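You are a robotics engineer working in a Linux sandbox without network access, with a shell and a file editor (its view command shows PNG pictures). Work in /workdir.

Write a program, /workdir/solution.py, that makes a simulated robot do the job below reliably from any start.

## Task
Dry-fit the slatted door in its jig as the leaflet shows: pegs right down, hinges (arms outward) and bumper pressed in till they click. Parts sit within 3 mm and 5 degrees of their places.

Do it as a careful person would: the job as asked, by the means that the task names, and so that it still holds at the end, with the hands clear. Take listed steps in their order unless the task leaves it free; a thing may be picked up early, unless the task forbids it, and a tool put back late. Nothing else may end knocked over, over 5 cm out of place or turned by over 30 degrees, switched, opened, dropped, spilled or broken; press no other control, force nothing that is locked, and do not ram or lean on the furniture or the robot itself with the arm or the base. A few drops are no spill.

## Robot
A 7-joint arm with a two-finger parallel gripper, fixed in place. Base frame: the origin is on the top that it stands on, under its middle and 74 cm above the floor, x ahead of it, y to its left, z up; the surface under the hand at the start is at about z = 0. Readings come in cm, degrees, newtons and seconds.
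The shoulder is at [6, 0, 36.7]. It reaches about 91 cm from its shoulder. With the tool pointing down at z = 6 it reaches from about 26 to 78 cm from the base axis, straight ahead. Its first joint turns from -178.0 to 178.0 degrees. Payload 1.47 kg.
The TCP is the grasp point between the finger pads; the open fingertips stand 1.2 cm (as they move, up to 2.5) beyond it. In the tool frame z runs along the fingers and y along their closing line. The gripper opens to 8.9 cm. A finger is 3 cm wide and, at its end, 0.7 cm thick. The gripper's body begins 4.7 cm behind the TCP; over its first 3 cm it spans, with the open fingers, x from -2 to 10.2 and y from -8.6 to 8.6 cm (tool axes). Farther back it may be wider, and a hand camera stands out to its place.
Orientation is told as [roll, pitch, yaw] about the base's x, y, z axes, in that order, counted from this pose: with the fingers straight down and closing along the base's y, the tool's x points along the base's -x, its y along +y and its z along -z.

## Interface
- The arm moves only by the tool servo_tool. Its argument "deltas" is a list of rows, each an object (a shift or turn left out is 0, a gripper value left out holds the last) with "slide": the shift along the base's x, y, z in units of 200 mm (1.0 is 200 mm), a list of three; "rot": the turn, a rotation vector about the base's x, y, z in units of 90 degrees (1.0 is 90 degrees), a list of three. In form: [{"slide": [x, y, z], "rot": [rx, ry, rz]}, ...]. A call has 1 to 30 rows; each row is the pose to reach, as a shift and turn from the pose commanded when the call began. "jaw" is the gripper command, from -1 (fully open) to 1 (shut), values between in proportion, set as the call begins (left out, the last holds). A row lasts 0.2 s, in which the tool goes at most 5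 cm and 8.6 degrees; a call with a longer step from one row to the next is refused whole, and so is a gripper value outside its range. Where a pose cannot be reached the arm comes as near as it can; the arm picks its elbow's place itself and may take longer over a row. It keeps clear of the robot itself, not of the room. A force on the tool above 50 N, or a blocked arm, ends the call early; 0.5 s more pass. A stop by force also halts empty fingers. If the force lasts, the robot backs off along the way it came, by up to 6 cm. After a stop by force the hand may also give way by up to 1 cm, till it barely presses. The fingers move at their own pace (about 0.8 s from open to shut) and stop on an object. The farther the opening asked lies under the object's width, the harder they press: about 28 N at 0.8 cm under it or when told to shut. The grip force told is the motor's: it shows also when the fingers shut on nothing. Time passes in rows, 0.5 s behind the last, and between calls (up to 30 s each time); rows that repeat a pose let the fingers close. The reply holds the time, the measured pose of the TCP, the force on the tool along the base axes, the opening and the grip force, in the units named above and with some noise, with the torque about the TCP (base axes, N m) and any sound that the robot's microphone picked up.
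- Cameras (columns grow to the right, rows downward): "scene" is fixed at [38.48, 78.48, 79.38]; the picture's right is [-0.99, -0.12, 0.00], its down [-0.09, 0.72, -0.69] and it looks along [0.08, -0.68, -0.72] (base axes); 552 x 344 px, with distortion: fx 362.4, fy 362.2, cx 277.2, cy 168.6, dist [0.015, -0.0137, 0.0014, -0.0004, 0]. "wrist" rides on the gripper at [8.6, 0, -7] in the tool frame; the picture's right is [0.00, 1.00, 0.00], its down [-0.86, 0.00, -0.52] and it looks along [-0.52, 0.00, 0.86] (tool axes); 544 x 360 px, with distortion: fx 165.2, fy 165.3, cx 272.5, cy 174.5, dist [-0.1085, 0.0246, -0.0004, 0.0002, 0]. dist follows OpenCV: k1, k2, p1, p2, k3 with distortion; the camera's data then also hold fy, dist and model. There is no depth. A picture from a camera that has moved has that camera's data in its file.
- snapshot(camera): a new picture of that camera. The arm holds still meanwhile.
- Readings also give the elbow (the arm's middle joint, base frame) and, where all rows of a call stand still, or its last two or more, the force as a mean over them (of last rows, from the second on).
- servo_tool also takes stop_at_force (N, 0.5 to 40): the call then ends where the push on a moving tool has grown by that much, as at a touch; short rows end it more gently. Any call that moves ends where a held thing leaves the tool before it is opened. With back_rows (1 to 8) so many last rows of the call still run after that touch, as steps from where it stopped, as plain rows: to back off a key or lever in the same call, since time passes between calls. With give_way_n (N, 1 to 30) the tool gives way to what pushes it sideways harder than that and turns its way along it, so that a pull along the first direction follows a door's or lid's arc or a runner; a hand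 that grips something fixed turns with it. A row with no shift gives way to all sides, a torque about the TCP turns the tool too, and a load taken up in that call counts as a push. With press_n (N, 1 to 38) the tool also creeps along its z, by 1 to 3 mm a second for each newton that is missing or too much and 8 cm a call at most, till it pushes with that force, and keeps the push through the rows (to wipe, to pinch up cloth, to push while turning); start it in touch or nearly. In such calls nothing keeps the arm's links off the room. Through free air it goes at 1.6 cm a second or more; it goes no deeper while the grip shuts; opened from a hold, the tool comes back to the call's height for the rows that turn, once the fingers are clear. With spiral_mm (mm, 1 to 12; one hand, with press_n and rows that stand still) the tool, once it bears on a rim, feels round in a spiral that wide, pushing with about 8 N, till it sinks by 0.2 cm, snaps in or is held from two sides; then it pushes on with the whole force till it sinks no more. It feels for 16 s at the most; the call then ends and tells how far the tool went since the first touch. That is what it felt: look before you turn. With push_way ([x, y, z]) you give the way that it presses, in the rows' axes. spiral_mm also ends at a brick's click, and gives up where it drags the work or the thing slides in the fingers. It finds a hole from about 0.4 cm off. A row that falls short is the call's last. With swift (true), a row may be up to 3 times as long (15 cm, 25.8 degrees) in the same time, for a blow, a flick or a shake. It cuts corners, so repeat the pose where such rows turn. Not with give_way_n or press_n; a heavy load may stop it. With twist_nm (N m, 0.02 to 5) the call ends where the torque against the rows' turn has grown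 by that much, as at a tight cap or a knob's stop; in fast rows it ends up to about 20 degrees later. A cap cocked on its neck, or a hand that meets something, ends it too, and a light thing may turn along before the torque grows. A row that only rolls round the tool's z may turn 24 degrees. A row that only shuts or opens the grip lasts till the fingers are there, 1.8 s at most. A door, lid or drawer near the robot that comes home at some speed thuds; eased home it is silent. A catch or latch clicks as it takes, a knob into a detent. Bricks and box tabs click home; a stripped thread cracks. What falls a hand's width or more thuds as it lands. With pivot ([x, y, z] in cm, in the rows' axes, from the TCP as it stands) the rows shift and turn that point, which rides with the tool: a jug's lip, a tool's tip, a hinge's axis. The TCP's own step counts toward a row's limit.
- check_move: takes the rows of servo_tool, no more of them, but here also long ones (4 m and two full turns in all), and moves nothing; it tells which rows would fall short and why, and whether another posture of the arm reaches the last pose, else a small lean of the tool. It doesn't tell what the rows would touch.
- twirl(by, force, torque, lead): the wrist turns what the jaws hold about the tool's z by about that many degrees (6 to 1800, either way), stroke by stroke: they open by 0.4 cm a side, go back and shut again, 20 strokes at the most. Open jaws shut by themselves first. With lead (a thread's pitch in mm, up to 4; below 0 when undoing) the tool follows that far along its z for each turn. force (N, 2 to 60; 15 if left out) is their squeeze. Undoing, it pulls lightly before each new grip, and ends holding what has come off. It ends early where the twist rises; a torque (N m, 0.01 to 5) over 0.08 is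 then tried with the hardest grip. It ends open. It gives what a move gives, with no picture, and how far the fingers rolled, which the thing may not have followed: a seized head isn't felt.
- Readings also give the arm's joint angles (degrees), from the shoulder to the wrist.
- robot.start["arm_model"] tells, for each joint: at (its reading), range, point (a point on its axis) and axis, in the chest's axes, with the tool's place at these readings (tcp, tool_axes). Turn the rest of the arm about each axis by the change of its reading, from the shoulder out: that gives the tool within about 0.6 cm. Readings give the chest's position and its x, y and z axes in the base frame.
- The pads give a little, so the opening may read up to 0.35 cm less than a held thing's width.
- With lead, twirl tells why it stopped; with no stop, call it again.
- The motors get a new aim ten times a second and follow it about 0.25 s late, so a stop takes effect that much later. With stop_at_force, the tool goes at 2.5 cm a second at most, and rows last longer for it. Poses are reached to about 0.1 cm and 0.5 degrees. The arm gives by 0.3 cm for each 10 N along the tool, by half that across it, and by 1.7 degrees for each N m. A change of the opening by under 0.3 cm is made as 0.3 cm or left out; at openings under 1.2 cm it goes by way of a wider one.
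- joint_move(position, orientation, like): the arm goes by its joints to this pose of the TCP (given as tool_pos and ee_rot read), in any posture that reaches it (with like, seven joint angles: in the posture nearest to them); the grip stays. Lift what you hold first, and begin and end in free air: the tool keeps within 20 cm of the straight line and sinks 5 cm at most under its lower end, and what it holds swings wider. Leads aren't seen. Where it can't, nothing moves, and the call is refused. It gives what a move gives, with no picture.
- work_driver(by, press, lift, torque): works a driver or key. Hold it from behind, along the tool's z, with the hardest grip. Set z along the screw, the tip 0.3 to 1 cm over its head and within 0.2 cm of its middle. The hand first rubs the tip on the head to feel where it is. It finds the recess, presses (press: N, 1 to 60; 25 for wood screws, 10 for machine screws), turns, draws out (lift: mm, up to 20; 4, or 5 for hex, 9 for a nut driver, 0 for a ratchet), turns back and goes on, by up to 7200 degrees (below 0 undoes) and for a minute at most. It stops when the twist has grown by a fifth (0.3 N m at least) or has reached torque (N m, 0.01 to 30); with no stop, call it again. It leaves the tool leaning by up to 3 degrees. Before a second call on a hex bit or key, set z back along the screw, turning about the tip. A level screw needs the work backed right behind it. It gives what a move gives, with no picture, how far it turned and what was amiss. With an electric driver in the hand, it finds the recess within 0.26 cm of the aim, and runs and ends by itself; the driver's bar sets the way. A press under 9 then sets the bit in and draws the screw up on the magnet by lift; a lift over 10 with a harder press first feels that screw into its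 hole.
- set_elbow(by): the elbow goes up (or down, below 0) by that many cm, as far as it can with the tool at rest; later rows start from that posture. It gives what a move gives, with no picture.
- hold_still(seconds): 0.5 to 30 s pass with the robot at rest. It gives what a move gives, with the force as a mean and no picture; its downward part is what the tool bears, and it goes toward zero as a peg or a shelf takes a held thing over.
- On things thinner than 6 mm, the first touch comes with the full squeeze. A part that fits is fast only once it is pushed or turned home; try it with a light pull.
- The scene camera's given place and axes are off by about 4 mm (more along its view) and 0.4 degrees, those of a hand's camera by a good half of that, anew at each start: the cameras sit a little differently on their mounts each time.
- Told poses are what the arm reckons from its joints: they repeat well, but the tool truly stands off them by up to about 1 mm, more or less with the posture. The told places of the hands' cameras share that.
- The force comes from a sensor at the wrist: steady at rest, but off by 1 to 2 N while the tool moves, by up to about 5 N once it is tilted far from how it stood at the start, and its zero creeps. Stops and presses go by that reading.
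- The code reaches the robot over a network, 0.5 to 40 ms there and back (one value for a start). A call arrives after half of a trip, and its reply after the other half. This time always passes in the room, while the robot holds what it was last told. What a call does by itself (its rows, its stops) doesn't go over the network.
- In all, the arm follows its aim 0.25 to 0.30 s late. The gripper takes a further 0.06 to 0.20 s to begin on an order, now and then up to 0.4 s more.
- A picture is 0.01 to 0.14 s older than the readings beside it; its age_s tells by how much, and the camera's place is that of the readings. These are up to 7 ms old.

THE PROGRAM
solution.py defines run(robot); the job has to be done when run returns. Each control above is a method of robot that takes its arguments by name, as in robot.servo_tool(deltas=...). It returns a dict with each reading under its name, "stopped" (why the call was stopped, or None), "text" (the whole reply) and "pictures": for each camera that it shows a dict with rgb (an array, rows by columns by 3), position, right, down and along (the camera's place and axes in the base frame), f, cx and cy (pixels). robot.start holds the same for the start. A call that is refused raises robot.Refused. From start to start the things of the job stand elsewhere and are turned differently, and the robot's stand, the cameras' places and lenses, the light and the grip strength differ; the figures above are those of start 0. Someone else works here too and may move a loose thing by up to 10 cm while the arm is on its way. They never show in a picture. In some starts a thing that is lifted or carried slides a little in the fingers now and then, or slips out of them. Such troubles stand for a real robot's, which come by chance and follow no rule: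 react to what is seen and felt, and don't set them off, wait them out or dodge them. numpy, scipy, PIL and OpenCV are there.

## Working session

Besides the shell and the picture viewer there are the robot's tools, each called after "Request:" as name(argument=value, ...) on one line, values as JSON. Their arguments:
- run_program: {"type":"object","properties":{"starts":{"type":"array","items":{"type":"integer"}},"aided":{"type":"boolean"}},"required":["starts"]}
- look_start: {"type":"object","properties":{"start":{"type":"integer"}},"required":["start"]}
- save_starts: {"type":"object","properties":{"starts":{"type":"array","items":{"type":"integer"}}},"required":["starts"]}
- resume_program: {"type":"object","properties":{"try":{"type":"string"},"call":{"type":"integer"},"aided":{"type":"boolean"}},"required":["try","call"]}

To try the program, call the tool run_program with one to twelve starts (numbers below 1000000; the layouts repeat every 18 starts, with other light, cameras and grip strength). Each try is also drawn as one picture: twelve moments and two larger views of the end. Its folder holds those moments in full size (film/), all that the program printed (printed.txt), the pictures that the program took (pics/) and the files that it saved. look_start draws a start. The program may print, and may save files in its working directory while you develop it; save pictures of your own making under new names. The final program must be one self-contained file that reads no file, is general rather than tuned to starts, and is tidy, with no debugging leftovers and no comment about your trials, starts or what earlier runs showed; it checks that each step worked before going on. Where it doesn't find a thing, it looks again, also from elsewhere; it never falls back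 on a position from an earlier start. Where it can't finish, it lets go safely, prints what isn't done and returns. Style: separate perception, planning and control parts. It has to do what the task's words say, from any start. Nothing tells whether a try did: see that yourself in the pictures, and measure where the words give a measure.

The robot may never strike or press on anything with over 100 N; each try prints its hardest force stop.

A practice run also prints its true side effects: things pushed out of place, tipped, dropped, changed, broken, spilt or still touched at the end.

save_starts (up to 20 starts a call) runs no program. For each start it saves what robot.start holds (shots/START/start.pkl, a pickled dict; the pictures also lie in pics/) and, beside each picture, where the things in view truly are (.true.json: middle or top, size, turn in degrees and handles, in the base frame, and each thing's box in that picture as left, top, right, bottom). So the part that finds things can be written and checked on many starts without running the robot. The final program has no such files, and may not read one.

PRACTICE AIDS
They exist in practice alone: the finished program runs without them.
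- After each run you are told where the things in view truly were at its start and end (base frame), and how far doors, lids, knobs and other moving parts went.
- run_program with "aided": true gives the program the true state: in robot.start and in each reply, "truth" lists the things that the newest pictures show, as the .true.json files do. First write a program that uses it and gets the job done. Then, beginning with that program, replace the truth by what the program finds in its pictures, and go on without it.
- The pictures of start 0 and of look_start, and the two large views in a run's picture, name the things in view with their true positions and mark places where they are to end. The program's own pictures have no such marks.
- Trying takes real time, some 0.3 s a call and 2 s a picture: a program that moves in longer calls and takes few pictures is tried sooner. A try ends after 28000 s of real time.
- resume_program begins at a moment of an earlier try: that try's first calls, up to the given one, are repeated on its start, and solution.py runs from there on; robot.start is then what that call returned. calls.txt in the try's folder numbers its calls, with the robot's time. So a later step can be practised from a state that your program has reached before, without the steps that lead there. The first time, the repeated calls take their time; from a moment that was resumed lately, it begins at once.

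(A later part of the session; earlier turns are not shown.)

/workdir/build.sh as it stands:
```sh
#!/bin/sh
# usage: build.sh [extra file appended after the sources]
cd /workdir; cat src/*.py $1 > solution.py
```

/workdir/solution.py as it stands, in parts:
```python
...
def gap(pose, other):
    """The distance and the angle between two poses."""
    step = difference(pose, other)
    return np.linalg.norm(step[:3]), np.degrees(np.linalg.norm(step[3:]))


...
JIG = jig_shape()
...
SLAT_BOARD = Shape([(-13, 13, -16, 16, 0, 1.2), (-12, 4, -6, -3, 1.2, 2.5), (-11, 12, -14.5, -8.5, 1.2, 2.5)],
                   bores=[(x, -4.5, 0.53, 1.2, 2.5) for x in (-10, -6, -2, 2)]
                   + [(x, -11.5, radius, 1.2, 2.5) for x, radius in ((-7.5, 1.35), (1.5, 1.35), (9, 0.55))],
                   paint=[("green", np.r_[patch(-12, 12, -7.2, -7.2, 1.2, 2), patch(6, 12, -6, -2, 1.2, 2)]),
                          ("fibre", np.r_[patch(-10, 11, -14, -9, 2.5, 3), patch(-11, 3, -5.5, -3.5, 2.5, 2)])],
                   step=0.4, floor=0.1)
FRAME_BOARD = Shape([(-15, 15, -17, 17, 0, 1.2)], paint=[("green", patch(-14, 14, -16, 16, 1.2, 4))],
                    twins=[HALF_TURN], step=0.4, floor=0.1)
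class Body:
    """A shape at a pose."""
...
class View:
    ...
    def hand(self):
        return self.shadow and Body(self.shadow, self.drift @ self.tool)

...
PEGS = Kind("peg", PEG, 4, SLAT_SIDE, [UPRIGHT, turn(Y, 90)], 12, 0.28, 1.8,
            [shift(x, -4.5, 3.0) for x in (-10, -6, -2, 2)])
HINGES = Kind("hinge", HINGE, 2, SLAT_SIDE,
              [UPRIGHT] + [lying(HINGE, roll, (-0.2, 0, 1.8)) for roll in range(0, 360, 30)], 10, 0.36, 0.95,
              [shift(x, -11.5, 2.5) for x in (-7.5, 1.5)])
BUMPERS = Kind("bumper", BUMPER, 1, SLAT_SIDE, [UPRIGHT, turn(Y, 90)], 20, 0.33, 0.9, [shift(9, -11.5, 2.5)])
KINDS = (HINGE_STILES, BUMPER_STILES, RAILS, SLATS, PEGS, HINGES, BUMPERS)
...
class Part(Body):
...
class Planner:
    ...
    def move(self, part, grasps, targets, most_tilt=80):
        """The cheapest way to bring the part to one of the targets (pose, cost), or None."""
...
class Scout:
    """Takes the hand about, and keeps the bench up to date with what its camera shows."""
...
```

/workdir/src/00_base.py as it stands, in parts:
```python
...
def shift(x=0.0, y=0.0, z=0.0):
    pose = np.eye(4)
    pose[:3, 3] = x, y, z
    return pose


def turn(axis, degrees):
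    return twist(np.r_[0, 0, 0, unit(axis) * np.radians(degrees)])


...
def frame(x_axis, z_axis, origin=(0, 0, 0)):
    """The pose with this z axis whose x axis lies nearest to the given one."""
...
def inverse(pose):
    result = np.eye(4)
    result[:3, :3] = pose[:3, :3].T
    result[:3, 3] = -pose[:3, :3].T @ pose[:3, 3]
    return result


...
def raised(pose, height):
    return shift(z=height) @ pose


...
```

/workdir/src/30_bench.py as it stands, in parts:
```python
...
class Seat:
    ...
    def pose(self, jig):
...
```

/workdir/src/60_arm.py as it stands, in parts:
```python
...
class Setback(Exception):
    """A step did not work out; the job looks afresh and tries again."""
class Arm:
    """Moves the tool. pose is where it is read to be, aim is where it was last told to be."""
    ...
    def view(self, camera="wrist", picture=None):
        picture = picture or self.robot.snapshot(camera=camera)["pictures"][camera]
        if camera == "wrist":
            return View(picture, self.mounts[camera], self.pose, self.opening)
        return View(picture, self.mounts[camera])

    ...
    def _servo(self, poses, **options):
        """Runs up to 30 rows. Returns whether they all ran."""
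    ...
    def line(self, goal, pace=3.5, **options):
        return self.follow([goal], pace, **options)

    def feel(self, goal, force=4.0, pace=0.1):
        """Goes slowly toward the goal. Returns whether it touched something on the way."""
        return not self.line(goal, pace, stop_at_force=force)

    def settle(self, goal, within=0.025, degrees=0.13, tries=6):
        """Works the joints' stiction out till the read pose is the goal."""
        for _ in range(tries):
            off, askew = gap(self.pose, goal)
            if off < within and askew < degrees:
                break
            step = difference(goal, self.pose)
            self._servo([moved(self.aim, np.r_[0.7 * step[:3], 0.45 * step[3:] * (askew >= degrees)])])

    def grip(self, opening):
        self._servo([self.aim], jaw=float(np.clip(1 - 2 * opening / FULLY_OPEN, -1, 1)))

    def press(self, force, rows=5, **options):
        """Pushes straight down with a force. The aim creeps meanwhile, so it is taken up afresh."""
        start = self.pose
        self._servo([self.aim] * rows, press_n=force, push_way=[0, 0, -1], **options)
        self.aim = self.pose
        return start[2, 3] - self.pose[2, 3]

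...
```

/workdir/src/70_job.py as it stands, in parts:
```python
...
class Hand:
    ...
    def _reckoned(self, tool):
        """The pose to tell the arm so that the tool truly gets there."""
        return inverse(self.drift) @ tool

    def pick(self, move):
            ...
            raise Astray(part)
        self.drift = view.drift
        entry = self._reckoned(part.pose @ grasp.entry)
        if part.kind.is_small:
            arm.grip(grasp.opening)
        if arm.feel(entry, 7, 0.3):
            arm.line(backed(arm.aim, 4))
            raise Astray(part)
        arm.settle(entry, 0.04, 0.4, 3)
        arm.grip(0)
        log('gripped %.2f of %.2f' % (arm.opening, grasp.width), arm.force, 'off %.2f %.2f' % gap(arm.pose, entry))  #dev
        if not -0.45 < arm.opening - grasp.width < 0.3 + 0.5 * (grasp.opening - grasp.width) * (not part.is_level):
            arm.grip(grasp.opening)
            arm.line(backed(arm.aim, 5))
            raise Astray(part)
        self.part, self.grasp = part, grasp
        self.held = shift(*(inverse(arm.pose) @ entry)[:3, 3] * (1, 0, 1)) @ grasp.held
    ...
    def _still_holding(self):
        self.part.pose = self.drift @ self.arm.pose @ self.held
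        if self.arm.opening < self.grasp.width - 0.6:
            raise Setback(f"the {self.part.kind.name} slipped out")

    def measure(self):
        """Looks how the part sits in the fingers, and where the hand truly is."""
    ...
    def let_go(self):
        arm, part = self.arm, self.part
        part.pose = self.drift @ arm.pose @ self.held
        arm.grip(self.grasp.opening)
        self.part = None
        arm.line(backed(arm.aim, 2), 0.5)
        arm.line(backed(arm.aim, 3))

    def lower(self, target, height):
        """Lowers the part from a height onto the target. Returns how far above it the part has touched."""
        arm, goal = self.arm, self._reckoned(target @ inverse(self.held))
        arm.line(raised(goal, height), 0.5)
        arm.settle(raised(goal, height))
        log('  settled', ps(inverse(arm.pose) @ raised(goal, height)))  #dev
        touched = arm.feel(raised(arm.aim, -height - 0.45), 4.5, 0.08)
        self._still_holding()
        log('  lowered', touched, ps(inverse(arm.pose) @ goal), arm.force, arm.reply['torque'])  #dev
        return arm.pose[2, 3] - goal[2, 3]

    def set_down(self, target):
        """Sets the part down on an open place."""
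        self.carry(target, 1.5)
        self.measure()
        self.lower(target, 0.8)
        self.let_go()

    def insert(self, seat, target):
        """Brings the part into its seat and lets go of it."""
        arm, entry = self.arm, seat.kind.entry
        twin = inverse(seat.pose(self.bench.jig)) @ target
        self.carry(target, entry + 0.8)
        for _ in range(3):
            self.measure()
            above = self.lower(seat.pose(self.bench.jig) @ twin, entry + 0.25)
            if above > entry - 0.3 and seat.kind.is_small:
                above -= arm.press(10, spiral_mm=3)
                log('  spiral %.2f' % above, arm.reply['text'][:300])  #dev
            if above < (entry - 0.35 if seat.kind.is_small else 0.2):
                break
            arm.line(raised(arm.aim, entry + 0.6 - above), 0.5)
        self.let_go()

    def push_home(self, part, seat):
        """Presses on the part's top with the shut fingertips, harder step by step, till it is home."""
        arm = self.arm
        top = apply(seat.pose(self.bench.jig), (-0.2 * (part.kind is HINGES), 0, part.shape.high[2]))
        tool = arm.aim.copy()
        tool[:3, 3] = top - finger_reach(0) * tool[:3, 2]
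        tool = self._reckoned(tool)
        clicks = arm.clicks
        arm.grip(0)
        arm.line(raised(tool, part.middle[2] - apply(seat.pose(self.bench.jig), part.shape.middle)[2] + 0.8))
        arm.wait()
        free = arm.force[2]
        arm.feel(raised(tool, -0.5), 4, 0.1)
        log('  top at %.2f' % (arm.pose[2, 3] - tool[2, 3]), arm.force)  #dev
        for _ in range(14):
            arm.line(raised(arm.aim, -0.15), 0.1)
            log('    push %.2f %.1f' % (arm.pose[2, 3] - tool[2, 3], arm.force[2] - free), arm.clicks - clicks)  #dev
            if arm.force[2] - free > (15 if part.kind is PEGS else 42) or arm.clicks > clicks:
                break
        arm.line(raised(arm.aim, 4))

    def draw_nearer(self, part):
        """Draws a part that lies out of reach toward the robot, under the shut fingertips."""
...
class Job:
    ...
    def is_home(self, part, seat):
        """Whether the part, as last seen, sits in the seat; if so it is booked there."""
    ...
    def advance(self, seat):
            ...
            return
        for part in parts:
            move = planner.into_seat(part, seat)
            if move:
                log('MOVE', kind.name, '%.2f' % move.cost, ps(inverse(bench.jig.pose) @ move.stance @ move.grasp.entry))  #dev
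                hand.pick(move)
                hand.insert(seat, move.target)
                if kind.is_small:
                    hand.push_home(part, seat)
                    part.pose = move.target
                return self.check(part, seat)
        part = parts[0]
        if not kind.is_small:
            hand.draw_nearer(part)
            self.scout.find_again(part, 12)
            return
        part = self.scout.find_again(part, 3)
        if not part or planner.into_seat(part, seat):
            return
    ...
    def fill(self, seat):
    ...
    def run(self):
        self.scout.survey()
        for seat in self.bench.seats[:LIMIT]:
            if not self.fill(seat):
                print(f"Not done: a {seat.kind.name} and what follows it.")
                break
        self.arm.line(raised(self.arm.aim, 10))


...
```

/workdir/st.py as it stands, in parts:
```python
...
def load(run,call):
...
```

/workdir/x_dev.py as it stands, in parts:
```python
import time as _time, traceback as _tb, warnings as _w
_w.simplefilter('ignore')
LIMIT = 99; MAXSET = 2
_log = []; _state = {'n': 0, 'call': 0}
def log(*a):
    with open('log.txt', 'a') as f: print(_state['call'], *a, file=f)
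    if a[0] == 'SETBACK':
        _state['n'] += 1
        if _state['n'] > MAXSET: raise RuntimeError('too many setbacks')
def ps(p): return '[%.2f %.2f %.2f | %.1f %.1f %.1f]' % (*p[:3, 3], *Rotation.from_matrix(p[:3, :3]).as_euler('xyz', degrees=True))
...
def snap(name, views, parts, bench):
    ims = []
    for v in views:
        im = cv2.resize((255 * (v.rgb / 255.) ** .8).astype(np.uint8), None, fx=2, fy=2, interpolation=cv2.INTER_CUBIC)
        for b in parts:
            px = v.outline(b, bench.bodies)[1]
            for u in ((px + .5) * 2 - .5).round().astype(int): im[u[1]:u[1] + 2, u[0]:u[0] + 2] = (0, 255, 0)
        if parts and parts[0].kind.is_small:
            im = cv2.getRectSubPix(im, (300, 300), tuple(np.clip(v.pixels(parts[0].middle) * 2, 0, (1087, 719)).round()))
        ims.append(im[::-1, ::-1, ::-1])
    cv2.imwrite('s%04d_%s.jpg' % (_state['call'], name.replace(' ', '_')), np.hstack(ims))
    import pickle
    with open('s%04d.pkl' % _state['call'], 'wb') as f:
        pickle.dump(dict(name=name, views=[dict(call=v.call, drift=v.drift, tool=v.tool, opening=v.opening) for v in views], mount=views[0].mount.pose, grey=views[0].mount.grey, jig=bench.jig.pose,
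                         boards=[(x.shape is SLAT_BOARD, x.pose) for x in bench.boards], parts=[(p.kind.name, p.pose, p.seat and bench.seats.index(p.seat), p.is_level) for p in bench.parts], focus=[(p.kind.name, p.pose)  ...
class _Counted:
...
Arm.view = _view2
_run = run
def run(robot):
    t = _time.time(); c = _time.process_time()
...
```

```bash
cd /workdir && sed -i 's/^import time as _time/np.set_printoptions(suppress=True, linewidth=200)\nimport time as _time/' x_dev.py && cat x_dev.py > x_t1.py && cat >> x_t1.py <<'EOF'
def run(robot):
    import pickle
    print(list(robot.start))
    if 'arm_model' not in robot.start:
        s = pickle.load(open('/workdir/shots/0/start.pkl', 'rb'))
        robot.start['arm_model'] = s['arm_model']
    arm = Arm(_Counted(robot))
    base = shift(39.06, -2.0, arm.pose[2, 3]) @ frame(arm.pose[:3, 0] * (1, 1, 0), -Z)
    z0 = arm.pose[2, 3] - 0.92
    for k, off in enumerate([None, (0.15, 0, 0), (0, 0.15, 0), (0, -0.15, 0), (0, 0, 0.6), (-0.12, 0.12, -0.4)]):
        if off:
            arm.line(raised(arm.aim, 1.4), 0.5)
            arm.line(raised(base @ shift(off[0], off[1]) @ turn(Z, off[2]), 0.4))
            arm.feel(raised(arm.aim, -1.7), 4.5, 0.1)
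        t = arm.reply['time']; h = arm.pose[2, 3] - z0; p = arm.pose
        if h > 0.3: arm.press(10, spiral_mm=2.5)
        print(off, 'at %.2f -> %.2f' % (h, arm.pose[2, 3] - z0), 'dt %.1f' % (arm.reply['time'] - t), ps(inverse(base) @ p), ps(inverse(base) @ arm.pose), arm.force, arm.stopped, arm.reply['text'].split('\n')[-2:])
    arm.view()
EOF
./build.sh x_t1.py
```

```text
(no output)
```

Request:
resume_program(try="010_start0", call=116)

```text
start 0: the program ran to its end; ended at 267 s after 21 calls; force stops 0; side effects: door jig is still touched; lap rail is still touched; picture: runs/011_start0/film.png
truly, at the start (base frame, cm): door jig middle [48.8, 7.8, 1.4], turned 135.0 degrees; hinge stile middle [68.9, -11.6, 2.1], turned 135.0 degrees; bumper stile middle [63.2, -5.9, 2.1], turned 135.0 degrees; half-lap rail middle [73.0, -18.5, 2.1], turned -135.0 degrees; half-lap rail middle [78.3, -23.8, 2.1], turned -135.0 degrees; walnut slat middle [29.6, 16.8, 1.8], turned -135.0 degrees; walnut slat middle [26.0, 20.4, 1.8], turned -135.0 degrees; walnut slat middle [22.5, 23.9, 1.8], turned -135.0 degrees; walnut slat middle [19.0, 27.4, 1.8], turned -135.0 degrees; walnut slat middle [15.4, 31.0, 1.8], turned -135.0 degrees; corner peg middle [37.8, 25.1, 3.0], turned 135.0 degrees; corner peg middle [35.0, 27.9, 3.0], turned 135.0 degrees; corner peg middle [32.2, 30.8, 3.0], turned 135.0 degrees; corner peg middle [29.3, 33.6, 3.0], turned 135.0 degrees; press-in hinge middle [40.9, 32.0, 4.5], turned 135.0 degrees; press-in hinge middle [34.5, 38.3, 4.5], turned 135.0 degrees
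truly, at the end (base frame, cm): door jig middle [48.8, 7.8, 1.4], turned 135.0 degrees; hinge stile middle [55.6, 1.1, 3.0], turned 135.0 degrees; bumper stile middle [42.1, 14.5, 3.0], turned 135.0 degrees; half-lap rail middle [39.1, -2.0, 3.0], turned -45.0 degrees; half-lap rail middle [78.3, -23.8, 2.1], turned -135.0 degrees; walnut slat middle [29.6, 16.8, 1.8], turned -135.0 degrees; walnut slat middle [26.0, 20.4, 1.8], turned -135.0 degrees; walnut slat middle [22.5, 23.9, 1.8], turned -135.0 degrees; walnut slat middle [19.0, 27.4, 1.8], turned -135.0 degrees; walnut slat middle [15.4, 31.0, 1.8], turned -135.0 degrees; corner peg middle [37.8, 25.1, 3.0], turned 135.0 degrees; corner peg middle [35.0, 27.9, 3.0], turned 135.0 degrees; corner peg middle [32.2, 30.8, 3.0], turned 135.0 degrees; corner peg middle [29.3, 33.6, 3.0], turned 135.0 degrees; press-in hinge middle [40.9, 32.0, 4.5], turned 135.0 degrees; press-in hinge middle [34.5, 38.3, 4.5], turned 135.0 degrees
'chest position', 'chest axes', 'stopped in row 7', 'pictures', 'arm_model']
None at 0.92 -> 0.02 dt 6.5 [0.00 0.00 0.00 | -0.4 -0.1 -0.0] [0.01 -0.04 0.90 | 0.1 1.3 -0.1] [-0.49  0.35  6.14] stopped in row 5: it sank and bears again, or is held from two sides; the commanded pose is now the measured one ['chest axes: [[1.0, 0.0, 0.0], [0.0, 1.0, 0.0], [0.0, 0.0, 1.0]]', 'stopped in row 5: it sank and bears again, or is held from two sides; the commanded pose is now the measured one']
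(0.15, 0, 0) at 0.65 -> -0.06 dt 7.1 [0.08 0.01 0.27 | -0.2 -0.5 -0.1] [0.06 -0.04 0.98 | 0.2 1.7 -0.0] [-0.79  0.4   6.14] stopped in row 5: it sank and bears again, or is held from two sides; the commanded pose is now the measured one ['chest axes: [[1.0, 0.0, 0.0], [0.0, 1.0, 0.0], [0.0, 0.0, 1.0]]', 'stopped in row 5: it sank and bears again, or is held from two sides; the commanded pose is now the measured one']
(0, 0.15, 0) at 0.78 -> -0.15 dt 7.0 [0.03 0.20 0.14 | 0.0 0.4 -0.2] [0.04 -0.04 1.07 | 0.1 -0.6 0.0] [-1.28  1.55  5.83] stopped in row 5: it sank and bears again, or is held from two sides; the commanded pose is now the measured one ['chest axes: [[1.0, 0.0, 0.0], [0.0, 1.0, 0.0], [0.0, 0.0, 1.0]]', 'stopped in row 5: it sank and bears again, or is held from two sides; the commanded pose is now the measured one']
(0, -0.15, 0) at -0.14 -> -0.14 dt 0.0 [-0.00 -0.07 1.06 | 0.1 -0.3 -0.1] [-0.00 -0.07 1.06 | 0.1 -0.3 -0.1] [ 1.6  0.4 -0.8] stopped in row 18: the force on the tool changed by as much as was asked; the commanded pose now lies on the row's line, as far along as the tool got ['chest axes: [[1.0, 0.0, 0.0], [0.0, 1.0, 0.0], [0.0, 0.0, 1.0]]', "stopped in row 18: the force on the tool changed by as much as was asked; the commanded pose now lies on the row's line, as far along as the tool got"]
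(0, 0, 0.6) at 0.63 -> -0.16 dt 4.2 [0.04 -0.03 0.29 | 0.0 0.4 0.6] [-0.03 -0.07 1.08 | -0.2 -1.9 -0.1] [-1.01  0.4   5.57] stopped in row 5: it sank and bears again, or is held from two sides; the commanded pose is now the measured one ['chest axes: [[1.0, 0.0, 0.0], [0.0, 1.0, 0.0], [0.0, 0.0, 1.0]]', 'stopped in row 5: it sank and bears again, or is held from two sides; the commanded pose is now the measured one']
(-0.12, 0.12, -0.4) at 1.01 -> -0.23 dt 18.3 [-0.12 0.06 -0.09 | 0.2 -0.3 -0.2] [-0.08 -0.01 1.15 | -0.0 -0.0 0.5] [-2.1  -1.46  6.44] None ['chest position: [0.0, 0.01, 36.71]', 'chest axes: [[1.0, 0.0, 0.0001], [0.0, 1.0, 0.0], [-0.0001, 0.0, 1.0]]']
```

```bash
cd /workdir && cat > ed.py <<'EOF'
def sub(f,a,b,n=1):
    f='/workdir/'+f; s=open(f).read(); assert a in s,(f,a); open(f,'w').write(s.replace(a,b,n))
def between(f,a,b,new):
    """replace from the start of a up to (not including) b"""
    f='/workdir/'+f; s=open(f).read(); i=s.index(a); j=s.index(b,i+1) if b else len(s); open(f,'w').write(s[:i]+new+s[j:])
EOF
python3 - <<'EOF'
from ed import *
between('src/60_arm.py','    def settle(','    def grip(','''    def trim(self, goal, within=0.1):
        """Takes up what the tool stands off the goal, if that is more than the joints' play."""
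        if gap(self.pose, goal)[0] > within:
            self._servo([shift(*0.7 * (goal - self.pose)[:3, 3]) @ self.aim])

''')
sub('src/70_job.py','arm.settle(entry, 0.04, 0.4, 3)','arm.trim(entry)')
between('src/70_job.py','    def lower(','    def set_down(','''    def lower(self, target, force=5):
        """Lowers the part onto the target. Returns how far above it the part has touched."""
        arm, goal = self.arm, self._reckoned(target @ inverse(self.held))
        height = arm.pose[2, 3] - goal[2, 3]
        arm.line(raised(goal, height - 0.3), 0.5)
        arm.trim(raised(goal, height - 0.3))
        touched = arm.feel(raised(arm.aim, -height - 0.2), force, 0.12)
        self._still_holding()
        log('  lowered', touched, ps(inverse(arm.pose) @ goal), arm.force, arm.reply['torque'])  #dev
        return arm.pose[2, 3] - goal[2, 3]

''')
sub('src/70_job.py','self.lower(target, 0.8)','self.lower(target)')
between('src/70_job.py','        for _ in range(3):\n            self.measure()','    def push_home(','''        for _ in range(3):
            self.measure()
            above = self.lower(seat.pose(self.bench.jig) @ twin, 8)
            if above > 0.25:
                above -= arm.press(10, spiral_mm=2.5)
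                log('  spiral %.2f' % above, arm.reply['time'], arm.force, arm.stopped)  #dev
            if above < (entry - 0.3 if seat.kind in (HINGES, BUMPERS) else 0.3):
                return self.let_go()
            arm.line(raised(arm.aim, entry + 0.8 - above), 0.5)
        raise Setback(f"the {seat.kind.name} does not go in")

''')
sub('src/70_job.py','''        arm.line(raised(arm.aim, 4))

    def draw_nearer''','''        height = arm.pose[2, 3] - tool[2, 3]
        arm.line(raised(arm.aim, 4))
        return height

    def draw_nearer''')
sub('src/70_job.py','''                    hand.push_home(part, seat)
                    part.pose = move.target
''','''                    height = hand.push_home(part, seat)
                    part.pose = move.target
                    if kind is PEGS and abs(height) < 0.3:
                        return self.is_home(part, seat)
''')
sub('x_dev.py','''_run = run
''','''RESUME = None
_survey = Scout.survey
def _resume(self):
    if RESUME is None: return _survey(self)
    import pickle, base64
    s = pickle.loads(base64.b64decode(RESUME)); b = self.bench; m = self.arm.mounts['wrist']
    m.pose, m.grey = s['mount'], s['grey']
    b.jig = Body(JIG, s['jig']); b.boards = [Body(SLAT_BOARD if k else FRAME_BOARD, p) for k, p in s['boards']]
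    K = {k.name: k for k in KINDS}
    for n, p, seat, lev in s['parts']:
        q = Part(K[n], p); q.is_level = lev; b.parts.append(q)
        if seat is not None: q.seat = b.seats[seat]; q.seat.part = q
    _state['call'] = s['call']
Scout.survey = _resume
_run = run
''')
sub('x_dev.py','dict(name=name,','dict(name=name, call=_state[\'call\'],')
sub('src/70_job.py','''        for seat in self.bench.seats[:LIMIT]:
            if not self.fill(seat):''','''        for seat in self.bench.seats:
            if self.bench.seats.index(seat) in SKIP: continue  #dev
            if not seat.part and not self.fill(seat):''')
sub('x_dev.py','LIMIT = 99;','SKIP = ();')
EOF
cat > mk.py <<'EOF'
"""mk.py [run call] [python statements appended]"""
import sys,glob,pickle,base64
s=''.join(open(f).read() for f in sorted(glob.glob('/workdir/src/*.py')))+open('/workdir/x_dev.py').read()
a=sys.argv[1:]
if len(a)>1 and a[1].isdigit():
    st=pickle.load(open(glob.glob('/workdir/runs/%s*'%a[0])[0]+'/s%04d.pkl'%int(a[1]),'rb')); st['call']=int(a[1])
    s+='RESUME = %r\n'%base64.b64encode(pickle.dumps(st)).decode(); a=a[2:]
s+='\n'.join(a)+'\n'
compile(s,'s','exec'); open('/workdir/solution.py','w').write(s)
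EOF
python3 mk.py 010 192
```

```text
(no output)
```

Request:
resume_program(try="010_start0", call=192)

```text
start 0: the program ran to its end; ended at 797 s after 299 calls; force stops 0; side effects: none; picture: runs/012_start0/film.png
truly, at the start (base frame, cm): door jig middle [48.8, 7.8, 1.4], turned 135.0 degrees; hinge stile middle [68.9, -11.6, 2.1], turned 135.0 degrees; bumper stile middle [63.2, -5.9, 2.1], turned 135.0 degrees; half-lap rail middle [73.0, -18.5, 2.1], turned -135.0 degrees; half-lap rail middle [78.3, -23.8, 2.1], turned -135.0 degrees; walnut slat middle [29.6, 16.8, 1.8], turned -135.0 degrees; walnut slat middle [26.0, 20.4, 1.8], turned -135.0 degrees; walnut slat middle [22.5, 23.9, 1.8], turned -135.0 degrees; walnut slat middle [19.0, 27.4, 1.8], turned -135.0 degrees; walnut slat middle [15.4, 31.0, 1.8], turned -135.0 degrees; corner peg middle [37.8, 25.1, 3.0], turned 135.0 degrees; corner peg middle [35.0, 27.9, 3.0], turned 135.0 degrees; corner peg middle [32.2, 30.8, 3.0], turned 135.0 degrees; corner peg middle [29.3, 33.6, 3.0], turned 135.0 degrees; press-in hinge middle [40.9, 32.0, 4.5], turned 135.0 degrees; press-in hinge middle [34.5, 38.3, 4.5], turned 135.0 degrees
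truly, at the end (base frame, cm): door jig middle [48.8, 7.8, 1.4], turned 135.0 degrees; hinge stile middle [55.6, 1.1, 3.0], turned 135.0 degrees; bumper stile middle [42.1, 14.5, 3.0], turned 135.0 degrees; half-lap rail middle [39.1, -2.0, 3.0], turned -45.0 degrees; half-lap rail middle [58.6, 17.5, 3.0], turned 135.0 degrees; walnut slat middle [54.8, 13.6, 3.3], turned 135.0 degrees; walnut slat middle [51.7, 10.7, 3.3], turned -45.0 degrees; walnut slat middle [48.8, 7.8, 3.3], turned -45.0 degrees; walnut slat middle [45.9, 4.8, 3.3], turned -45.0 degrees; walnut slat middle [43.0, 1.9, 3.3], turned -45.0 degrees; corner peg middle [45.8, -8.7, 3.9], turned 135.0 degrees; corner peg middle [32.4, 4.8, 3.9], turned 133.0 degrees; corner peg middle [65.3, 10.7, 3.9], turned 135.0 degrees; corner peg middle [51.8, 24.2, 3.9], turned 135.0 degrees; press-in hinge middle [50.4, -4.8, 6.0], turned 135.0 degrees; press-in hinge middle [61.4, 6.2, 6.0], turned 135.0 degrees
calls 491 real 665 cpu 6 setbacks 0
```

```bash
cd /workdir && cat runs/012_start0/log.txt | cut -c1-200 | sed -n '1,22p;48,200p'; grep -i "click\|sound" runs/012_start0/trace.txt | cut -c1-400
```

```text
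192   home? rail 0.00 [-0.01 -0.02 0.02 | -1.4 0.1 0.2] 0.13
192 MOVE peg 1.19 [20.00 -4.51 5.81 | -180.0 -0.0 180.0]
195 last look peg 0.48 moved 0.14 0.0
198 gripped 0.97 of 0.94 [ 0.41 -0.1  -0.27] off 0.11 0.17
201 in hand 0.27 [0.01 -0.00 0.00 | 0.0 0.0 -0.0] drift 0.06 0.04
203   lowered True [-0.13 -0.00 0.08 | -0.1 -0.0 -0.1] [ 0.3 -0.1  0.3] [0.0, 0.09, 0.02]
210   top at 0.10 [0.1 0.  0.2]
211     push 0.09 2.5 0
212     push 0.09 7.0 0
213     push 0.09 9.2 0
214     push 0.09 13.6 0
215     push 0.09 16.1 0
216   home? peg 0.27 [0.00 0.00 0.00 | 0.0 0.0 0.0] 0.00
216 MOVE peg 1.32 [24.00 -4.56 5.79 | 180.0 0.0 180.0]
219 last look peg 0.44 moved 0.09 0.0
222 gripped 0.97 of 0.94 [ 0.25 -0.08 -0.03] off 0.06 0.23
225 in hand 0.21 [0.03 -0.00 0.01 | 0.0 -0.1 0.0] drift 0.06 0.03
227   lowered True [-0.13 -0.01 0.03 | -0.1 0.0 -0.1] [ 0.  -0.3  0.7] [0.02, 0.07, 0.01]
234   top at 0.09 [ 0.1 -0.1  0.6]
235     push 0.08 3.7 0
236     push 0.09 10.7 0
237     push 0.08 14.5 0
288     push 0.05 10.3 0
289     push 0.05 12.3 0
290     push 0.05 15.9 0
291   home? peg 0.22 [0.00 0.00 0.00 | 0.0 0.0 0.0] 0.00
291 MOVE slat 0.76 [20.09 7.16 4.01 | 180.0 0.0 -90.3]
294 last look slat 0.47 moved 0.05 0.2
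296 gripped 2.02 of 2.00 [0.15 0.1  0.18] off 0.05 0.13
299 in hand 0.60 [-0.01 0.06 -0.00 | 0.0 -1.1 0.1] drift 0.07 0.06
301   lowered True [-0.05 -0.03 0.14 | 0.0 0.6 -0.1] [ 0.2 -0.3  0.5] [0.05, 0.03, 0.02]
308   home? slat 0.68 [-0.07 -0.03 0.13 | -2.5 -0.4 -0.1] 0.25
308 MOVE slat 0.76 [25.01 7.19 4.00 | 180.0 -0.0 -89.9]
311 last look slat 0.45 moved 0.11 0.0
313 gripped 2.02 of 2.00 [0.13 0.08 0.02] off 0.04 0.36
316 in hand 0.53 [-0.01 0.04 0.03 | 0.0 0.7 0.1] drift 0.05 0.04
318   lowered True [0.02 -0.00 0.10 | -0.0 -0.1 -0.2] [0.2 0.2 0.1] [-0.01, 0.01, 0.01]
326   home? slat 0.52 [-0.12 0.05 -0.00 | -0.0 0.0 -179.6] 0.16
326 MOVE slat 0.76 [30.01 7.13 3.99 | -180.0 0.0 -90.0]
329 last look slat 0.52 moved 0.13 0.2
331 gripped 2.02 of 2.00 [0.04 0.07 0.03] off 0.03 0.23
334 in hand 0.60 [0.00 0.04 0.02 | 0.0 0.3 0.0] drift 0.04 0.02
336   lowered True [0.08 -0.03 0.10 | -0.2 -0.1 -0.1] [ 0.1 -0.2  0.5] [0.07, 0.06, 0.03]
343   home? slat 0.51 [-0.03 0.06 0.00 | 0.0 0.0 -179.6] 0.12
343 MOVE slat 0.76 [35.00 7.21 3.87 | 179.9 -0.2 -90.1]
346 last look slat 0.51 moved 0.10 0.3
348 gripped 2.02 of 2.00 [ 0.27 -0.03  0.08] off 0.06 0.23
352 in hand 0.67 [0.04 0.03 -0.00 | 0.0 -0.5 0.0] drift 0.04 0.01
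354   lowered True [0.08 -0.01 -0.07 | 0.1 0.1 -0.2] [-0.4  0.5 -0.1] [-0.09, -0.08, 0.02]
361   home? slat 0.63 [-0.13 -0.01 0.04 | 1.2 0.1 179.9] 0.16
361 MOVE slat 0.76 [39.96 7.13 4.02 | 180.0 -0.0 -90.1]
364 last look slat 0.43 moved 0.06 0.6
366 gripped 2.02 of 2.00 [-0.24  0.06 -0.37] off 0.06 0.30
370 in hand 0.55 [0.11 0.03 0.01 | 0.0 -0.1 0.2] drift 0.05 0.01
373   lowered True [-0.07 -0.01 0.16 | -0.0 0.2 0.0] [-0.6  0.2  0.4] [-0.04, -0.05, -0.01]
380   home? slat 0.57 [-0.11 -0.00 -0.00 | 0.0 0.0 -179.7] 0.12
380 MOVE hinge 0.66 [21.84 -11.53 7.86 | 180.0 -0.0 -90.3]
383 last look hinge 0.48 moved 0.03 0.2
386 gripped 1.66 of 1.60 [0.06 0.4  0.02] off 0.09 0.28
390 in hand 0.55 [-0.07 0.03 -0.01 | 0.0 0.4 0.1] drift 0.09 0.05
393   lowered True [-0.02 -0.00 0.18 | -0.2 0.1 0.0] [-0.1  0.2  0. ] [-0.03, -0.04, 0.02]
400   top at 0.18 [0.1 0.5 0.4]
401     push 0.17 2.8 0
402     push 0.16 6.5 0
403     push 0.16 8.7 0
404     push 0.14 13.6 0
405     push 0.15 15.7 0
406     push 0.15 19.4 0
407     push 0.15 21.7 0
408     push 0.16 26.2 0
409     push 0.16 27.8 0
410     push 0.17 32.0 0
411     push 0.18 34.0 0
412     push 0.17 37.5 0
413     push 0.19 41.9 0
414     push 0.20 43.5 0
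418   home? hinge 0.55 [-0.03 0.06 -0.00 | -0.0 -0.0 -0.4] 0.09
418 MOVE hinge 0.66 [30.85 -11.53 7.81 | 180.0 0.0 -90.2]
421 last look hinge 0.46 moved 0.02 0.2
424 gripped 1.66 of 1.60 [ 0.23  0.44 -0.08] off 0.07 0.09
428 in hand 0.56 [-0.06 0.02 -0.00 | -0.1 0.4 0.0] drift 0.05 0.06
430   lowered True [-0.07 -0.03 0.13 | -0.0 -0.4 -0.3] [-0.8  0.2  1. ] [-0.04, 0.01, 0.02]
437   top at 0.17 [0.  0.2 0.6]
438     push 0.16 2.7 0
439     push 0.16 6.4 0
440     push 0.16 7.6 0
441     push 0.17 11.3 0
442     push 0.17 13.2 0
443     push 0.17 16.2 0
444     push 0.17 17.9 0
445     push 0.19 21.6 0
446     push 0.21 24.8 0
447     push 0.22 26.7 0
448     push 0.23 30.0 0
449     push 0.23 31.4 0
450     push 0.25 34.5 0
451     push 0.25 37.5 0
455   home? hinge 0.63 [-0.04 -0.01 -0.03 | -0.7 0.9 -0.1] 0.11
455 MOVE bumper 1.93 [38.97 -11.53 5.08 | 180.0 0.0 -90.0]
458 last look bumper 0.73 moved 0.09 0.0
461 gripped 1.55 of 1.56 [0.01 0.06 0.02] off 0.04 0.41
464 in hand 0.33 [0.00 0.01 0.00 | 0.0 -0.0 0.0] drift 0.05 0.05
467   lowered True [0.01 -0.01 0.12 | 0.3 -0.0 -0.3] [0.1 0.3 0.3] [0.0, 0.02, 0.02]
474   top at 0.29 [-0.1 -0.3  0.4]
475     push 0.28 4.4 0
476     push 0.27 8.1 0
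477     push 0.26 10.8 0
478     push 0.25 16.3 0
479     push 0.24 19.0 0
480     push 0.24 21.6 0
481     push 0.15 24.7 0
482     push 0.14 27.6 0
483     push 0.14 32.9 0
484     push 0.13 35.7 0
485     push 0.13 41.2 0
486     push 0.13 43.9 0
490   home? bumper 0.86 [-0.03 0.02 0.00 | 0.0 -0.0 90.0] 0.03
```

View /workdir/runs/012_start0/film.png

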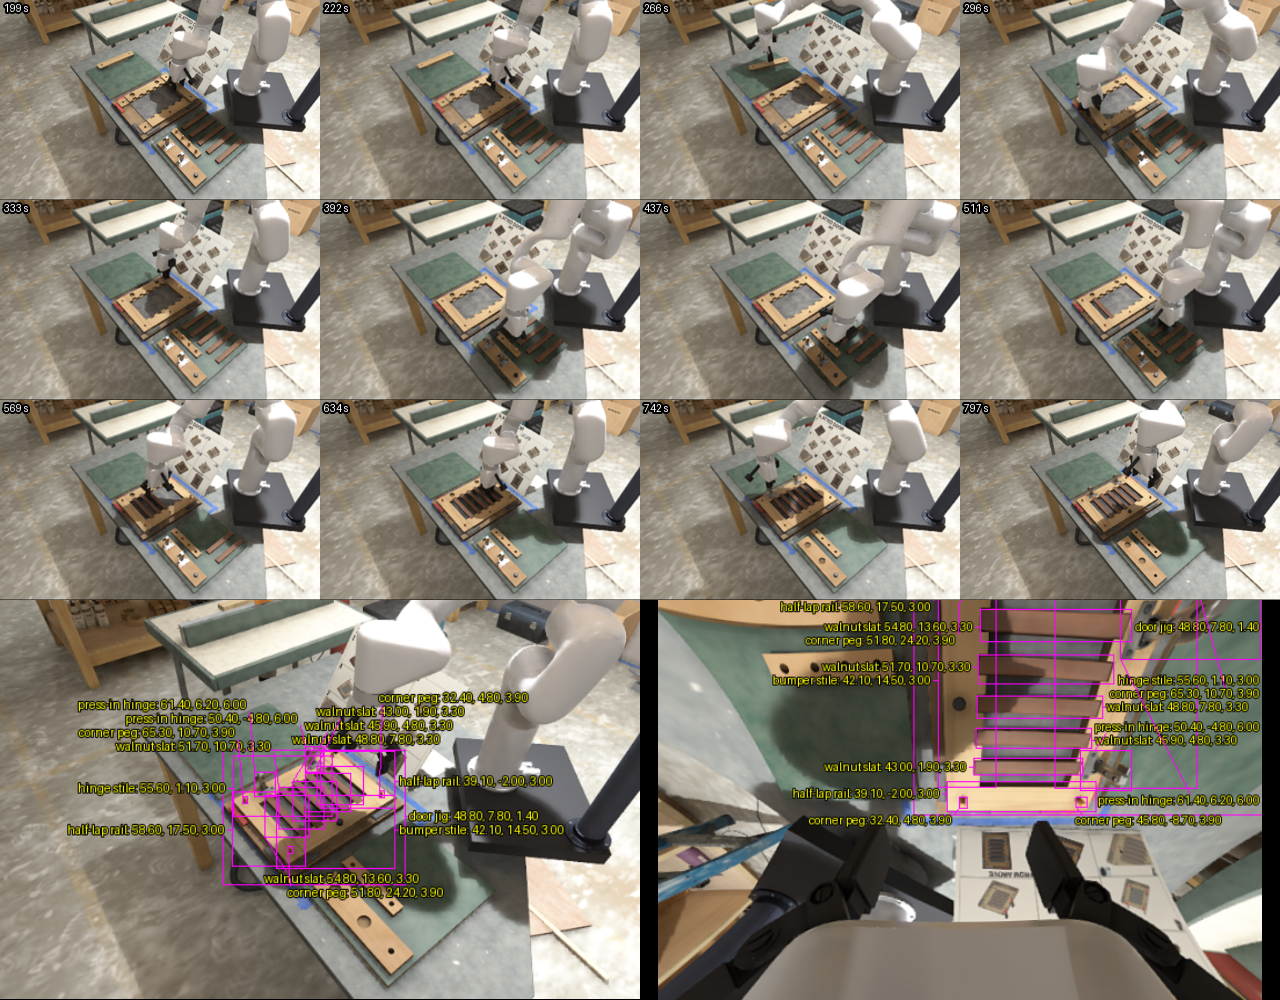

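```bash
cd /workdir && sed -n '388,394p' runs/012_start0/calls.txt; cat x_dev.py > x_t1.py && cat >> x_t1.py <<'EOF'
def run(robot):
    arm = Arm(_Counted(robot))
    known = set(robot.start)
    def extra():
        lines = [l for l in arm.reply['text'].split('\n') if l.split(':')[0] not in ('time','tool_pos','ee_rot','contact_force','mean force','torque','grip_width','finger_force','joint angles','elbow','chest position','chest axes') and not l.startswith('joints allow')]
        return [l[:60] for l in lines], set(arm.reply) - known
    z0 = arm.pose[2, 3]
    def say(n): log(n, '%.2f' % (arm.pose[2, 3] - z0), '%.2f' % (arm.aim[2, 3] - z0), arm.force, *extra())
    arm.feel(raised(arm.aim, -2.5), 8, 0.12); say('touch')
    for k in range(16):
        arm.line(raised(arm.aim, -0.15), 0.1); say('push')
        if arm.force[2] > 42: break
    arm.aim = arm.aim; arm.line(arm.pose, 0.5); say('relax')
    for k in range(6):
        arm.line(raised(arm.aim, 0.12), 0.1); say('pull')
        if arm.force[2] < -12: break
    arm.view()
EOF
./build.sh x_t1.py
```

```text
388 660.9 s servo_tool
389 661.8 s servo_tool
390 661.9 s snapshot
391 662.7 s servo_tool
392 663.5 s servo_tool
393 667.1 s servo_tool
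394 668.0 s servo_tool
```

Request:
resume_program(try="012_start0", call=390)

```text
start 0: the program ran to its end; ended at 688 s after 25 calls; force stops 0; side effects: cup hinge is still touched; picture: runs/013_start0/film.png
truly, at the start (base frame, cm): door jig middle [48.8, 7.8, 1.4], turned 135.0 degrees; hinge stile middle [68.9, -11.6, 2.1], turned 135.0 degrees; bumper stile middle [63.2, -5.9, 2.1], turned 135.0 degrees; half-lap rail middle [73.0, -18.5, 2.1], turned -135.0 degrees; half-lap rail middle [78.3, -23.8, 2.1], turned -135.0 degrees; walnut slat middle [29.6, 16.8, 1.8], turned -135.0 degrees; walnut slat middle [26.0, 20.4, 1.8], turned -135.0 degrees; walnut slat middle [22.5, 23.9, 1.8], turned -135.0 degrees; walnut slat middle [19.0, 27.4, 1.8], turned -135.0 degrees; walnut slat middle [15.4, 31.0, 1.8], turned -135.0 degrees; corner peg middle [37.8, 25.1, 3.0], turned 135.0 degrees; corner peg middle [35.0, 27.9, 3.0], turned 135.0 degrees; corner peg middle [32.2, 30.8, 3.0], turned 135.0 degrees; corner peg middle [29.3, 33.6, 3.0], turned 135.0 degrees; press-in hinge middle [40.9, 32.0, 4.5], turned 135.0 degrees; press-in hinge middle [34.5, 38.3, 4.5], turned 135.0 degrees
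truly, at the end (base frame, cm): door jig middle [48.8, 7.8, 1.4], turned 135.0 degrees; hinge stile middle [55.6, 1.0, 3.0], turned 135.0 degrees; bumper stile middle [42.0, 14.5, 3.0], turned 135.0 degrees; half-lap rail middle [39.1, -2.0, 3.0], turned -45.0 degrees; half-lap rail middle [58.5, 17.5, 3.0], turned 135.0 degrees; walnut slat middle [54.8, 13.6, 3.3], turned 135.0 degrees; walnut slat middle [51.7, 10.8, 3.3], turned -45.0 degrees; walnut slat middle [48.7, 7.8, 3.3], turned -45.0 degrees; walnut slat middle [45.9, 4.8, 3.3], turned -45.0 degrees; walnut slat middle [43.0, 1.8, 3.3], turned -45.0 degrees; corner peg middle [32.4, 4.8, 3.9], turned 133.0 degrees; corner peg middle [65.3, 10.7, 3.9], turned 135.0 degrees; corner peg middle [51.8, 24.2, 3.9], turned 135.0 degrees; press-in hinge middle [50.4, -4.9, 6.6], turned 135.0 degrees; press-in hinge middle [34.5, 38.3, 4.5], turned 135.0 degrees; push-in bumper middle [29.4, 43.5, 2.6], turned 135.0 degrees
```

```bash
cd /workdir && cat runs/013*/log.txt
```

```text
1 touch -1.49 -1.49 [-0.6  0.3  1. ] ['stopped in row 17: the force on the tool changed by as much '] {'stopped in row 17', "joints allow a turn about the tool's z of"}
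2 push -1.50 -1.64 [-1.   0.3  2.4] [] {"joints allow a turn about the tool's z of"}
3 push -1.51 -1.79 [-3.   0.5  7.2] [] {"joints allow a turn about the tool's z of"}
4 push -1.52 -1.94 [-4.1  0.6  9.5] [] {"joints allow a turn about the tool's z of"}
5 push -1.52 -2.09 [-6.3  0.9 14.3] [] {"joints allow a turn about the tool's z of"}
6 push -1.52 -2.24 [-7.4  1.1 16.7] [] {"joints allow a turn about the tool's z of"}
7 push -1.52 -2.39 [-9.5  1.3 21.5] [] {"joints allow a turn about the tool's z of"}
8 push -1.52 -2.54 [-9.1  1.7 22.7] [] {"joints allow a turn about the tool's z of"}
9 push -1.52 -2.69 [-11.3   1.9  27.4] [] {"joints allow a turn about the tool's z of"}
10 push -1.51 -2.84 [-12.2   2.   29.5] [] {"joints allow a turn about the tool's z of"}
11 push -1.87 -2.99 [-10.2   3.2  25.7] [] {"joints allow a turn about the tool's z of"}
12 push -1.88 -3.14 [-12.4   3.3  30.3] [] {"joints allow a turn about the tool's z of"}
13 push -2.29 -3.29 [-9.3  3.9 23.5] [] {"joints allow a turn about the tool's z of"}
14 push -2.29 -3.44 [-11.2   3.5  27.9] [] {"joints allow a turn about the tool's z of"}
15 push -2.30 -3.59 [-12.7   4.8  30.5] [] {"joints allow a turn about the tool's z of"}
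16 push -2.41 -3.74 [-11.5   4.8  30.6] [] {"joints allow a turn about the tool's z of"}
17 push -2.56 -3.89 [-11.5   4.9  30.3] [] {"joints allow a turn about the tool's z of"}
18 relax -2.53 -2.56 [-0.6  0.6  0.6] [] {"joints allow a turn about the tool's z of"}
19 pull -2.47 -2.44 [-1.7  0.3 -0.9] [] {"joints allow a turn about the tool's z of"}
20 pull -2.36 -2.32 [-1.   0.7 -0.6] [] {"joints allow a turn about the tool's z of"}
21 pull -2.23 -2.20 [-0.9  1.5 -1.2] [] {"joints allow a turn about the tool's z of"}
22 pull -2.15 -2.08 [-0.8  1.  -1.1] [] {"joints allow a turn about the tool's z of"}
23 pull -2.02 -1.96 [-0.4  0.8 -1. ] [] {"joints allow a turn about the tool's z of"}
24 pull -1.90 -1.84 [-0.1  0.6 -0.7] [] {"joints allow a turn about the tool's z of"}
```

```bash
cd /workdir && grep -E "^(404|410|414|445|451|480|481|486) " runs/012_start0/trace.txt | cut -c1-120; cat x_dev.py > x_t1.py && cat >> x_t1.py <<'EOF'
def run(robot):
    arm = Arm(_Counted(robot))
    known = set(robot.start)
    def extra():
        lines = [l for l in arm.reply['text'].split('\n') if l.split(':')[0] not in ('time','tool_pos','ee_rot','contact_force','mean force','torque','grip_width','finger_force','joint angles','elbow','chest position','chest axes') and not l.startswith('joints allow')]
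        return [l[:100] for l in lines]
    p0 = arm.pose
    def say(n): log(n, (arm.pose - p0)[:3, 3].round(2), (arm.aim - p0)[:3, 3].round(2), arm.force, arm.reply['torque'], *extra())
    arm.feel(raised(arm.aim, -2.5), 8, 0.12); say('touch')
    arm.grip(3); arm.line(raised(arm.aim, 3)); arm.grip(0)
    arm.line(arm.aim @ shift(0, 0.3, 0))
    arm.feel(raised(arm.aim, -2), 4, 0.12); say('top')
    for k in range(24):
        arm.line(shift(*(0.015 * arm.force[:2]), -0.15 if arm.force[2] < 40 else -0.06) @ arm.aim, 0.3); say('push')
        if arm.force[2] > 47: break
    arm.line(arm.pose, 0.5); say('relax')
    arm.line(raised(arm.aim, 1)); arm.grip(3); arm.line(raised(p0, -1.5), 1); arm.grip(0)
    for k in range(6):
        arm.line(raised(arm.aim, 0.12), 0.1); say('pull')
        if arm.force[2] < -8: break
    arm.view()
EOF
./build.sh x_t1.py
```

```text
404 2 {} [50.63 -5.22 10.83 | -179.8 0.4 45.1] [50.79, -5.31, 11.39] [-3.6  1.1 13.1] 0.0 [ -4.8  19.3  -1.9 132.4   1. 
410 2 {} [50.63 -5.22 9.93 | -179.8 0.4 45.1] [50.97, -5.34, 11.42] [-9.2  1.  31.5] 0.0 [ -4.7  19.5  -2.  132.    0.9 
414 2 {} [51.01 -5.38 10.98 | -179.8 0.5 45.1] [51.14, -5.44, 11.45] [-12.    0.4  43. ] 0.0 [ -4.7  19.7  -2.1 131.7   
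445 2 {} [61.65 5.83 10.18 | -179.7 0.4 45.0] [61.92, 5.81, 11.4] [-7.6 -0.7 21.3] 0.0 [ -2.1  35.4   8.8 105.6  -7.8  4
451 2 {} [62.08 5.83 10.83 | -179.8 0.2 44.8] [62.17, 5.83, 11.46] [-12.2  -1.7  37.2] 0.0 [ -2.   35.6   8.7 105.1  -7.
480 2 {} [41.65 14.85 6.61 | -179.8 0.0 45.1] [41.74, 14.8, 7.46] [-7.5 -3.7 21.7] 0.0 [  7.   18.9  13.  145.1 -14.8  1
481 2 {} [41.65 14.85 6.46 | -179.8 0.0 45.1] [41.68, 14.8, 7.37] [-8.2 -3.7 24.8] 0.0 [  7.2  19.1  12.8 145.2 -15.   1
486 2 {} [41.65 14.85 5.71 | -179.8 0.0 45.1] [41.7, 14.81, 7.35] [-14.9  -6.7  44. ] 0.0 [  7.3  19.2  12.8 145.  -15.2
```

Request:
resume_program(try="012_start0", call=390)

```text
start 0: the program ran to its end; ended at 701 s after 41 calls; force stops 0; side effects: cup hinge is still touched; picture: runs/014_start0/film.png
truly, at the start (base frame, cm): door jig middle [48.8, 7.8, 1.4], turned 135.0 degrees; hinge stile middle [68.9, -11.6, 2.1], turned 135.0 degrees; bumper stile middle [63.2, -5.9, 2.1], turned 135.0 degrees; half-lap rail middle [73.0, -18.5, 2.1], turned -135.0 degrees; half-lap rail middle [78.3, -23.8, 2.1], turned -135.0 degrees; walnut slat middle [29.6, 16.8, 1.8], turned -135.0 degrees; walnut slat middle [26.0, 20.4, 1.8], turned -135.0 degrees; walnut slat middle [22.5, 23.9, 1.8], turned -135.0 degrees; walnut slat middle [19.0, 27.4, 1.8], turned -135.0 degrees; walnut slat middle [15.4, 31.0, 1.8], turned -135.0 degrees; corner peg middle [37.8, 25.1, 3.0], turned 135.0 degrees; corner peg middle [35.0, 27.9, 3.0], turned 135.0 degrees; corner peg middle [32.2, 30.8, 3.0], turned 135.0 degrees; corner peg middle [29.3, 33.6, 3.0], turned 135.0 degrees; press-in hinge middle [40.9, 32.0, 4.5], turned 135.0 degrees; press-in hinge middle [34.5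, 38.3, 4.5], turned 135.0 degrees
truly, at the end (base frame, cm): door jig middle [48.8, 7.8, 1.4], turned 135.0 degrees; hinge stile middle [55.5, 1.1, 3.0], turned 135.0 degrees; bumper stile middle [42.0, 14.5, 3.0], turned 135.0 degrees; half-lap rail middle [39.1, -1.9, 3.0], turned -45.0 degrees; half-lap rail middle [58.5, 17.5, 3.0], turned 135.0 degrees; walnut slat middle [54.7, 13.7, 3.3], turned 135.0 degrees; walnut slat middle [51.7, 10.8, 3.3], turned -45.0 degrees; walnut slat middle [48.7, 7.8, 3.3], turned -45.0 degrees; walnut slat middle [45.8, 4.8, 3.3], turned -45.0 degrees; walnut slat middle [42.9, 1.9, 3.3], turned -45.0 degrees; corner peg middle [32.4, 4.8, 3.9], turned 133.0 degrees; corner peg middle [65.2, 10.8, 3.9], turned 135.0 degrees; corner peg middle [51.8, 24.2, 3.9], turned 135.0 degrees; press-in hinge middle [50.2, -4.8, 6.7], turned 135.0 degrees; press-in hinge middle [34.5, 38.3, 4.5], turned 135.0 degrees; push-in bumper middle [29.4, 43.5, 2.6], turned 135.0 degrees
```

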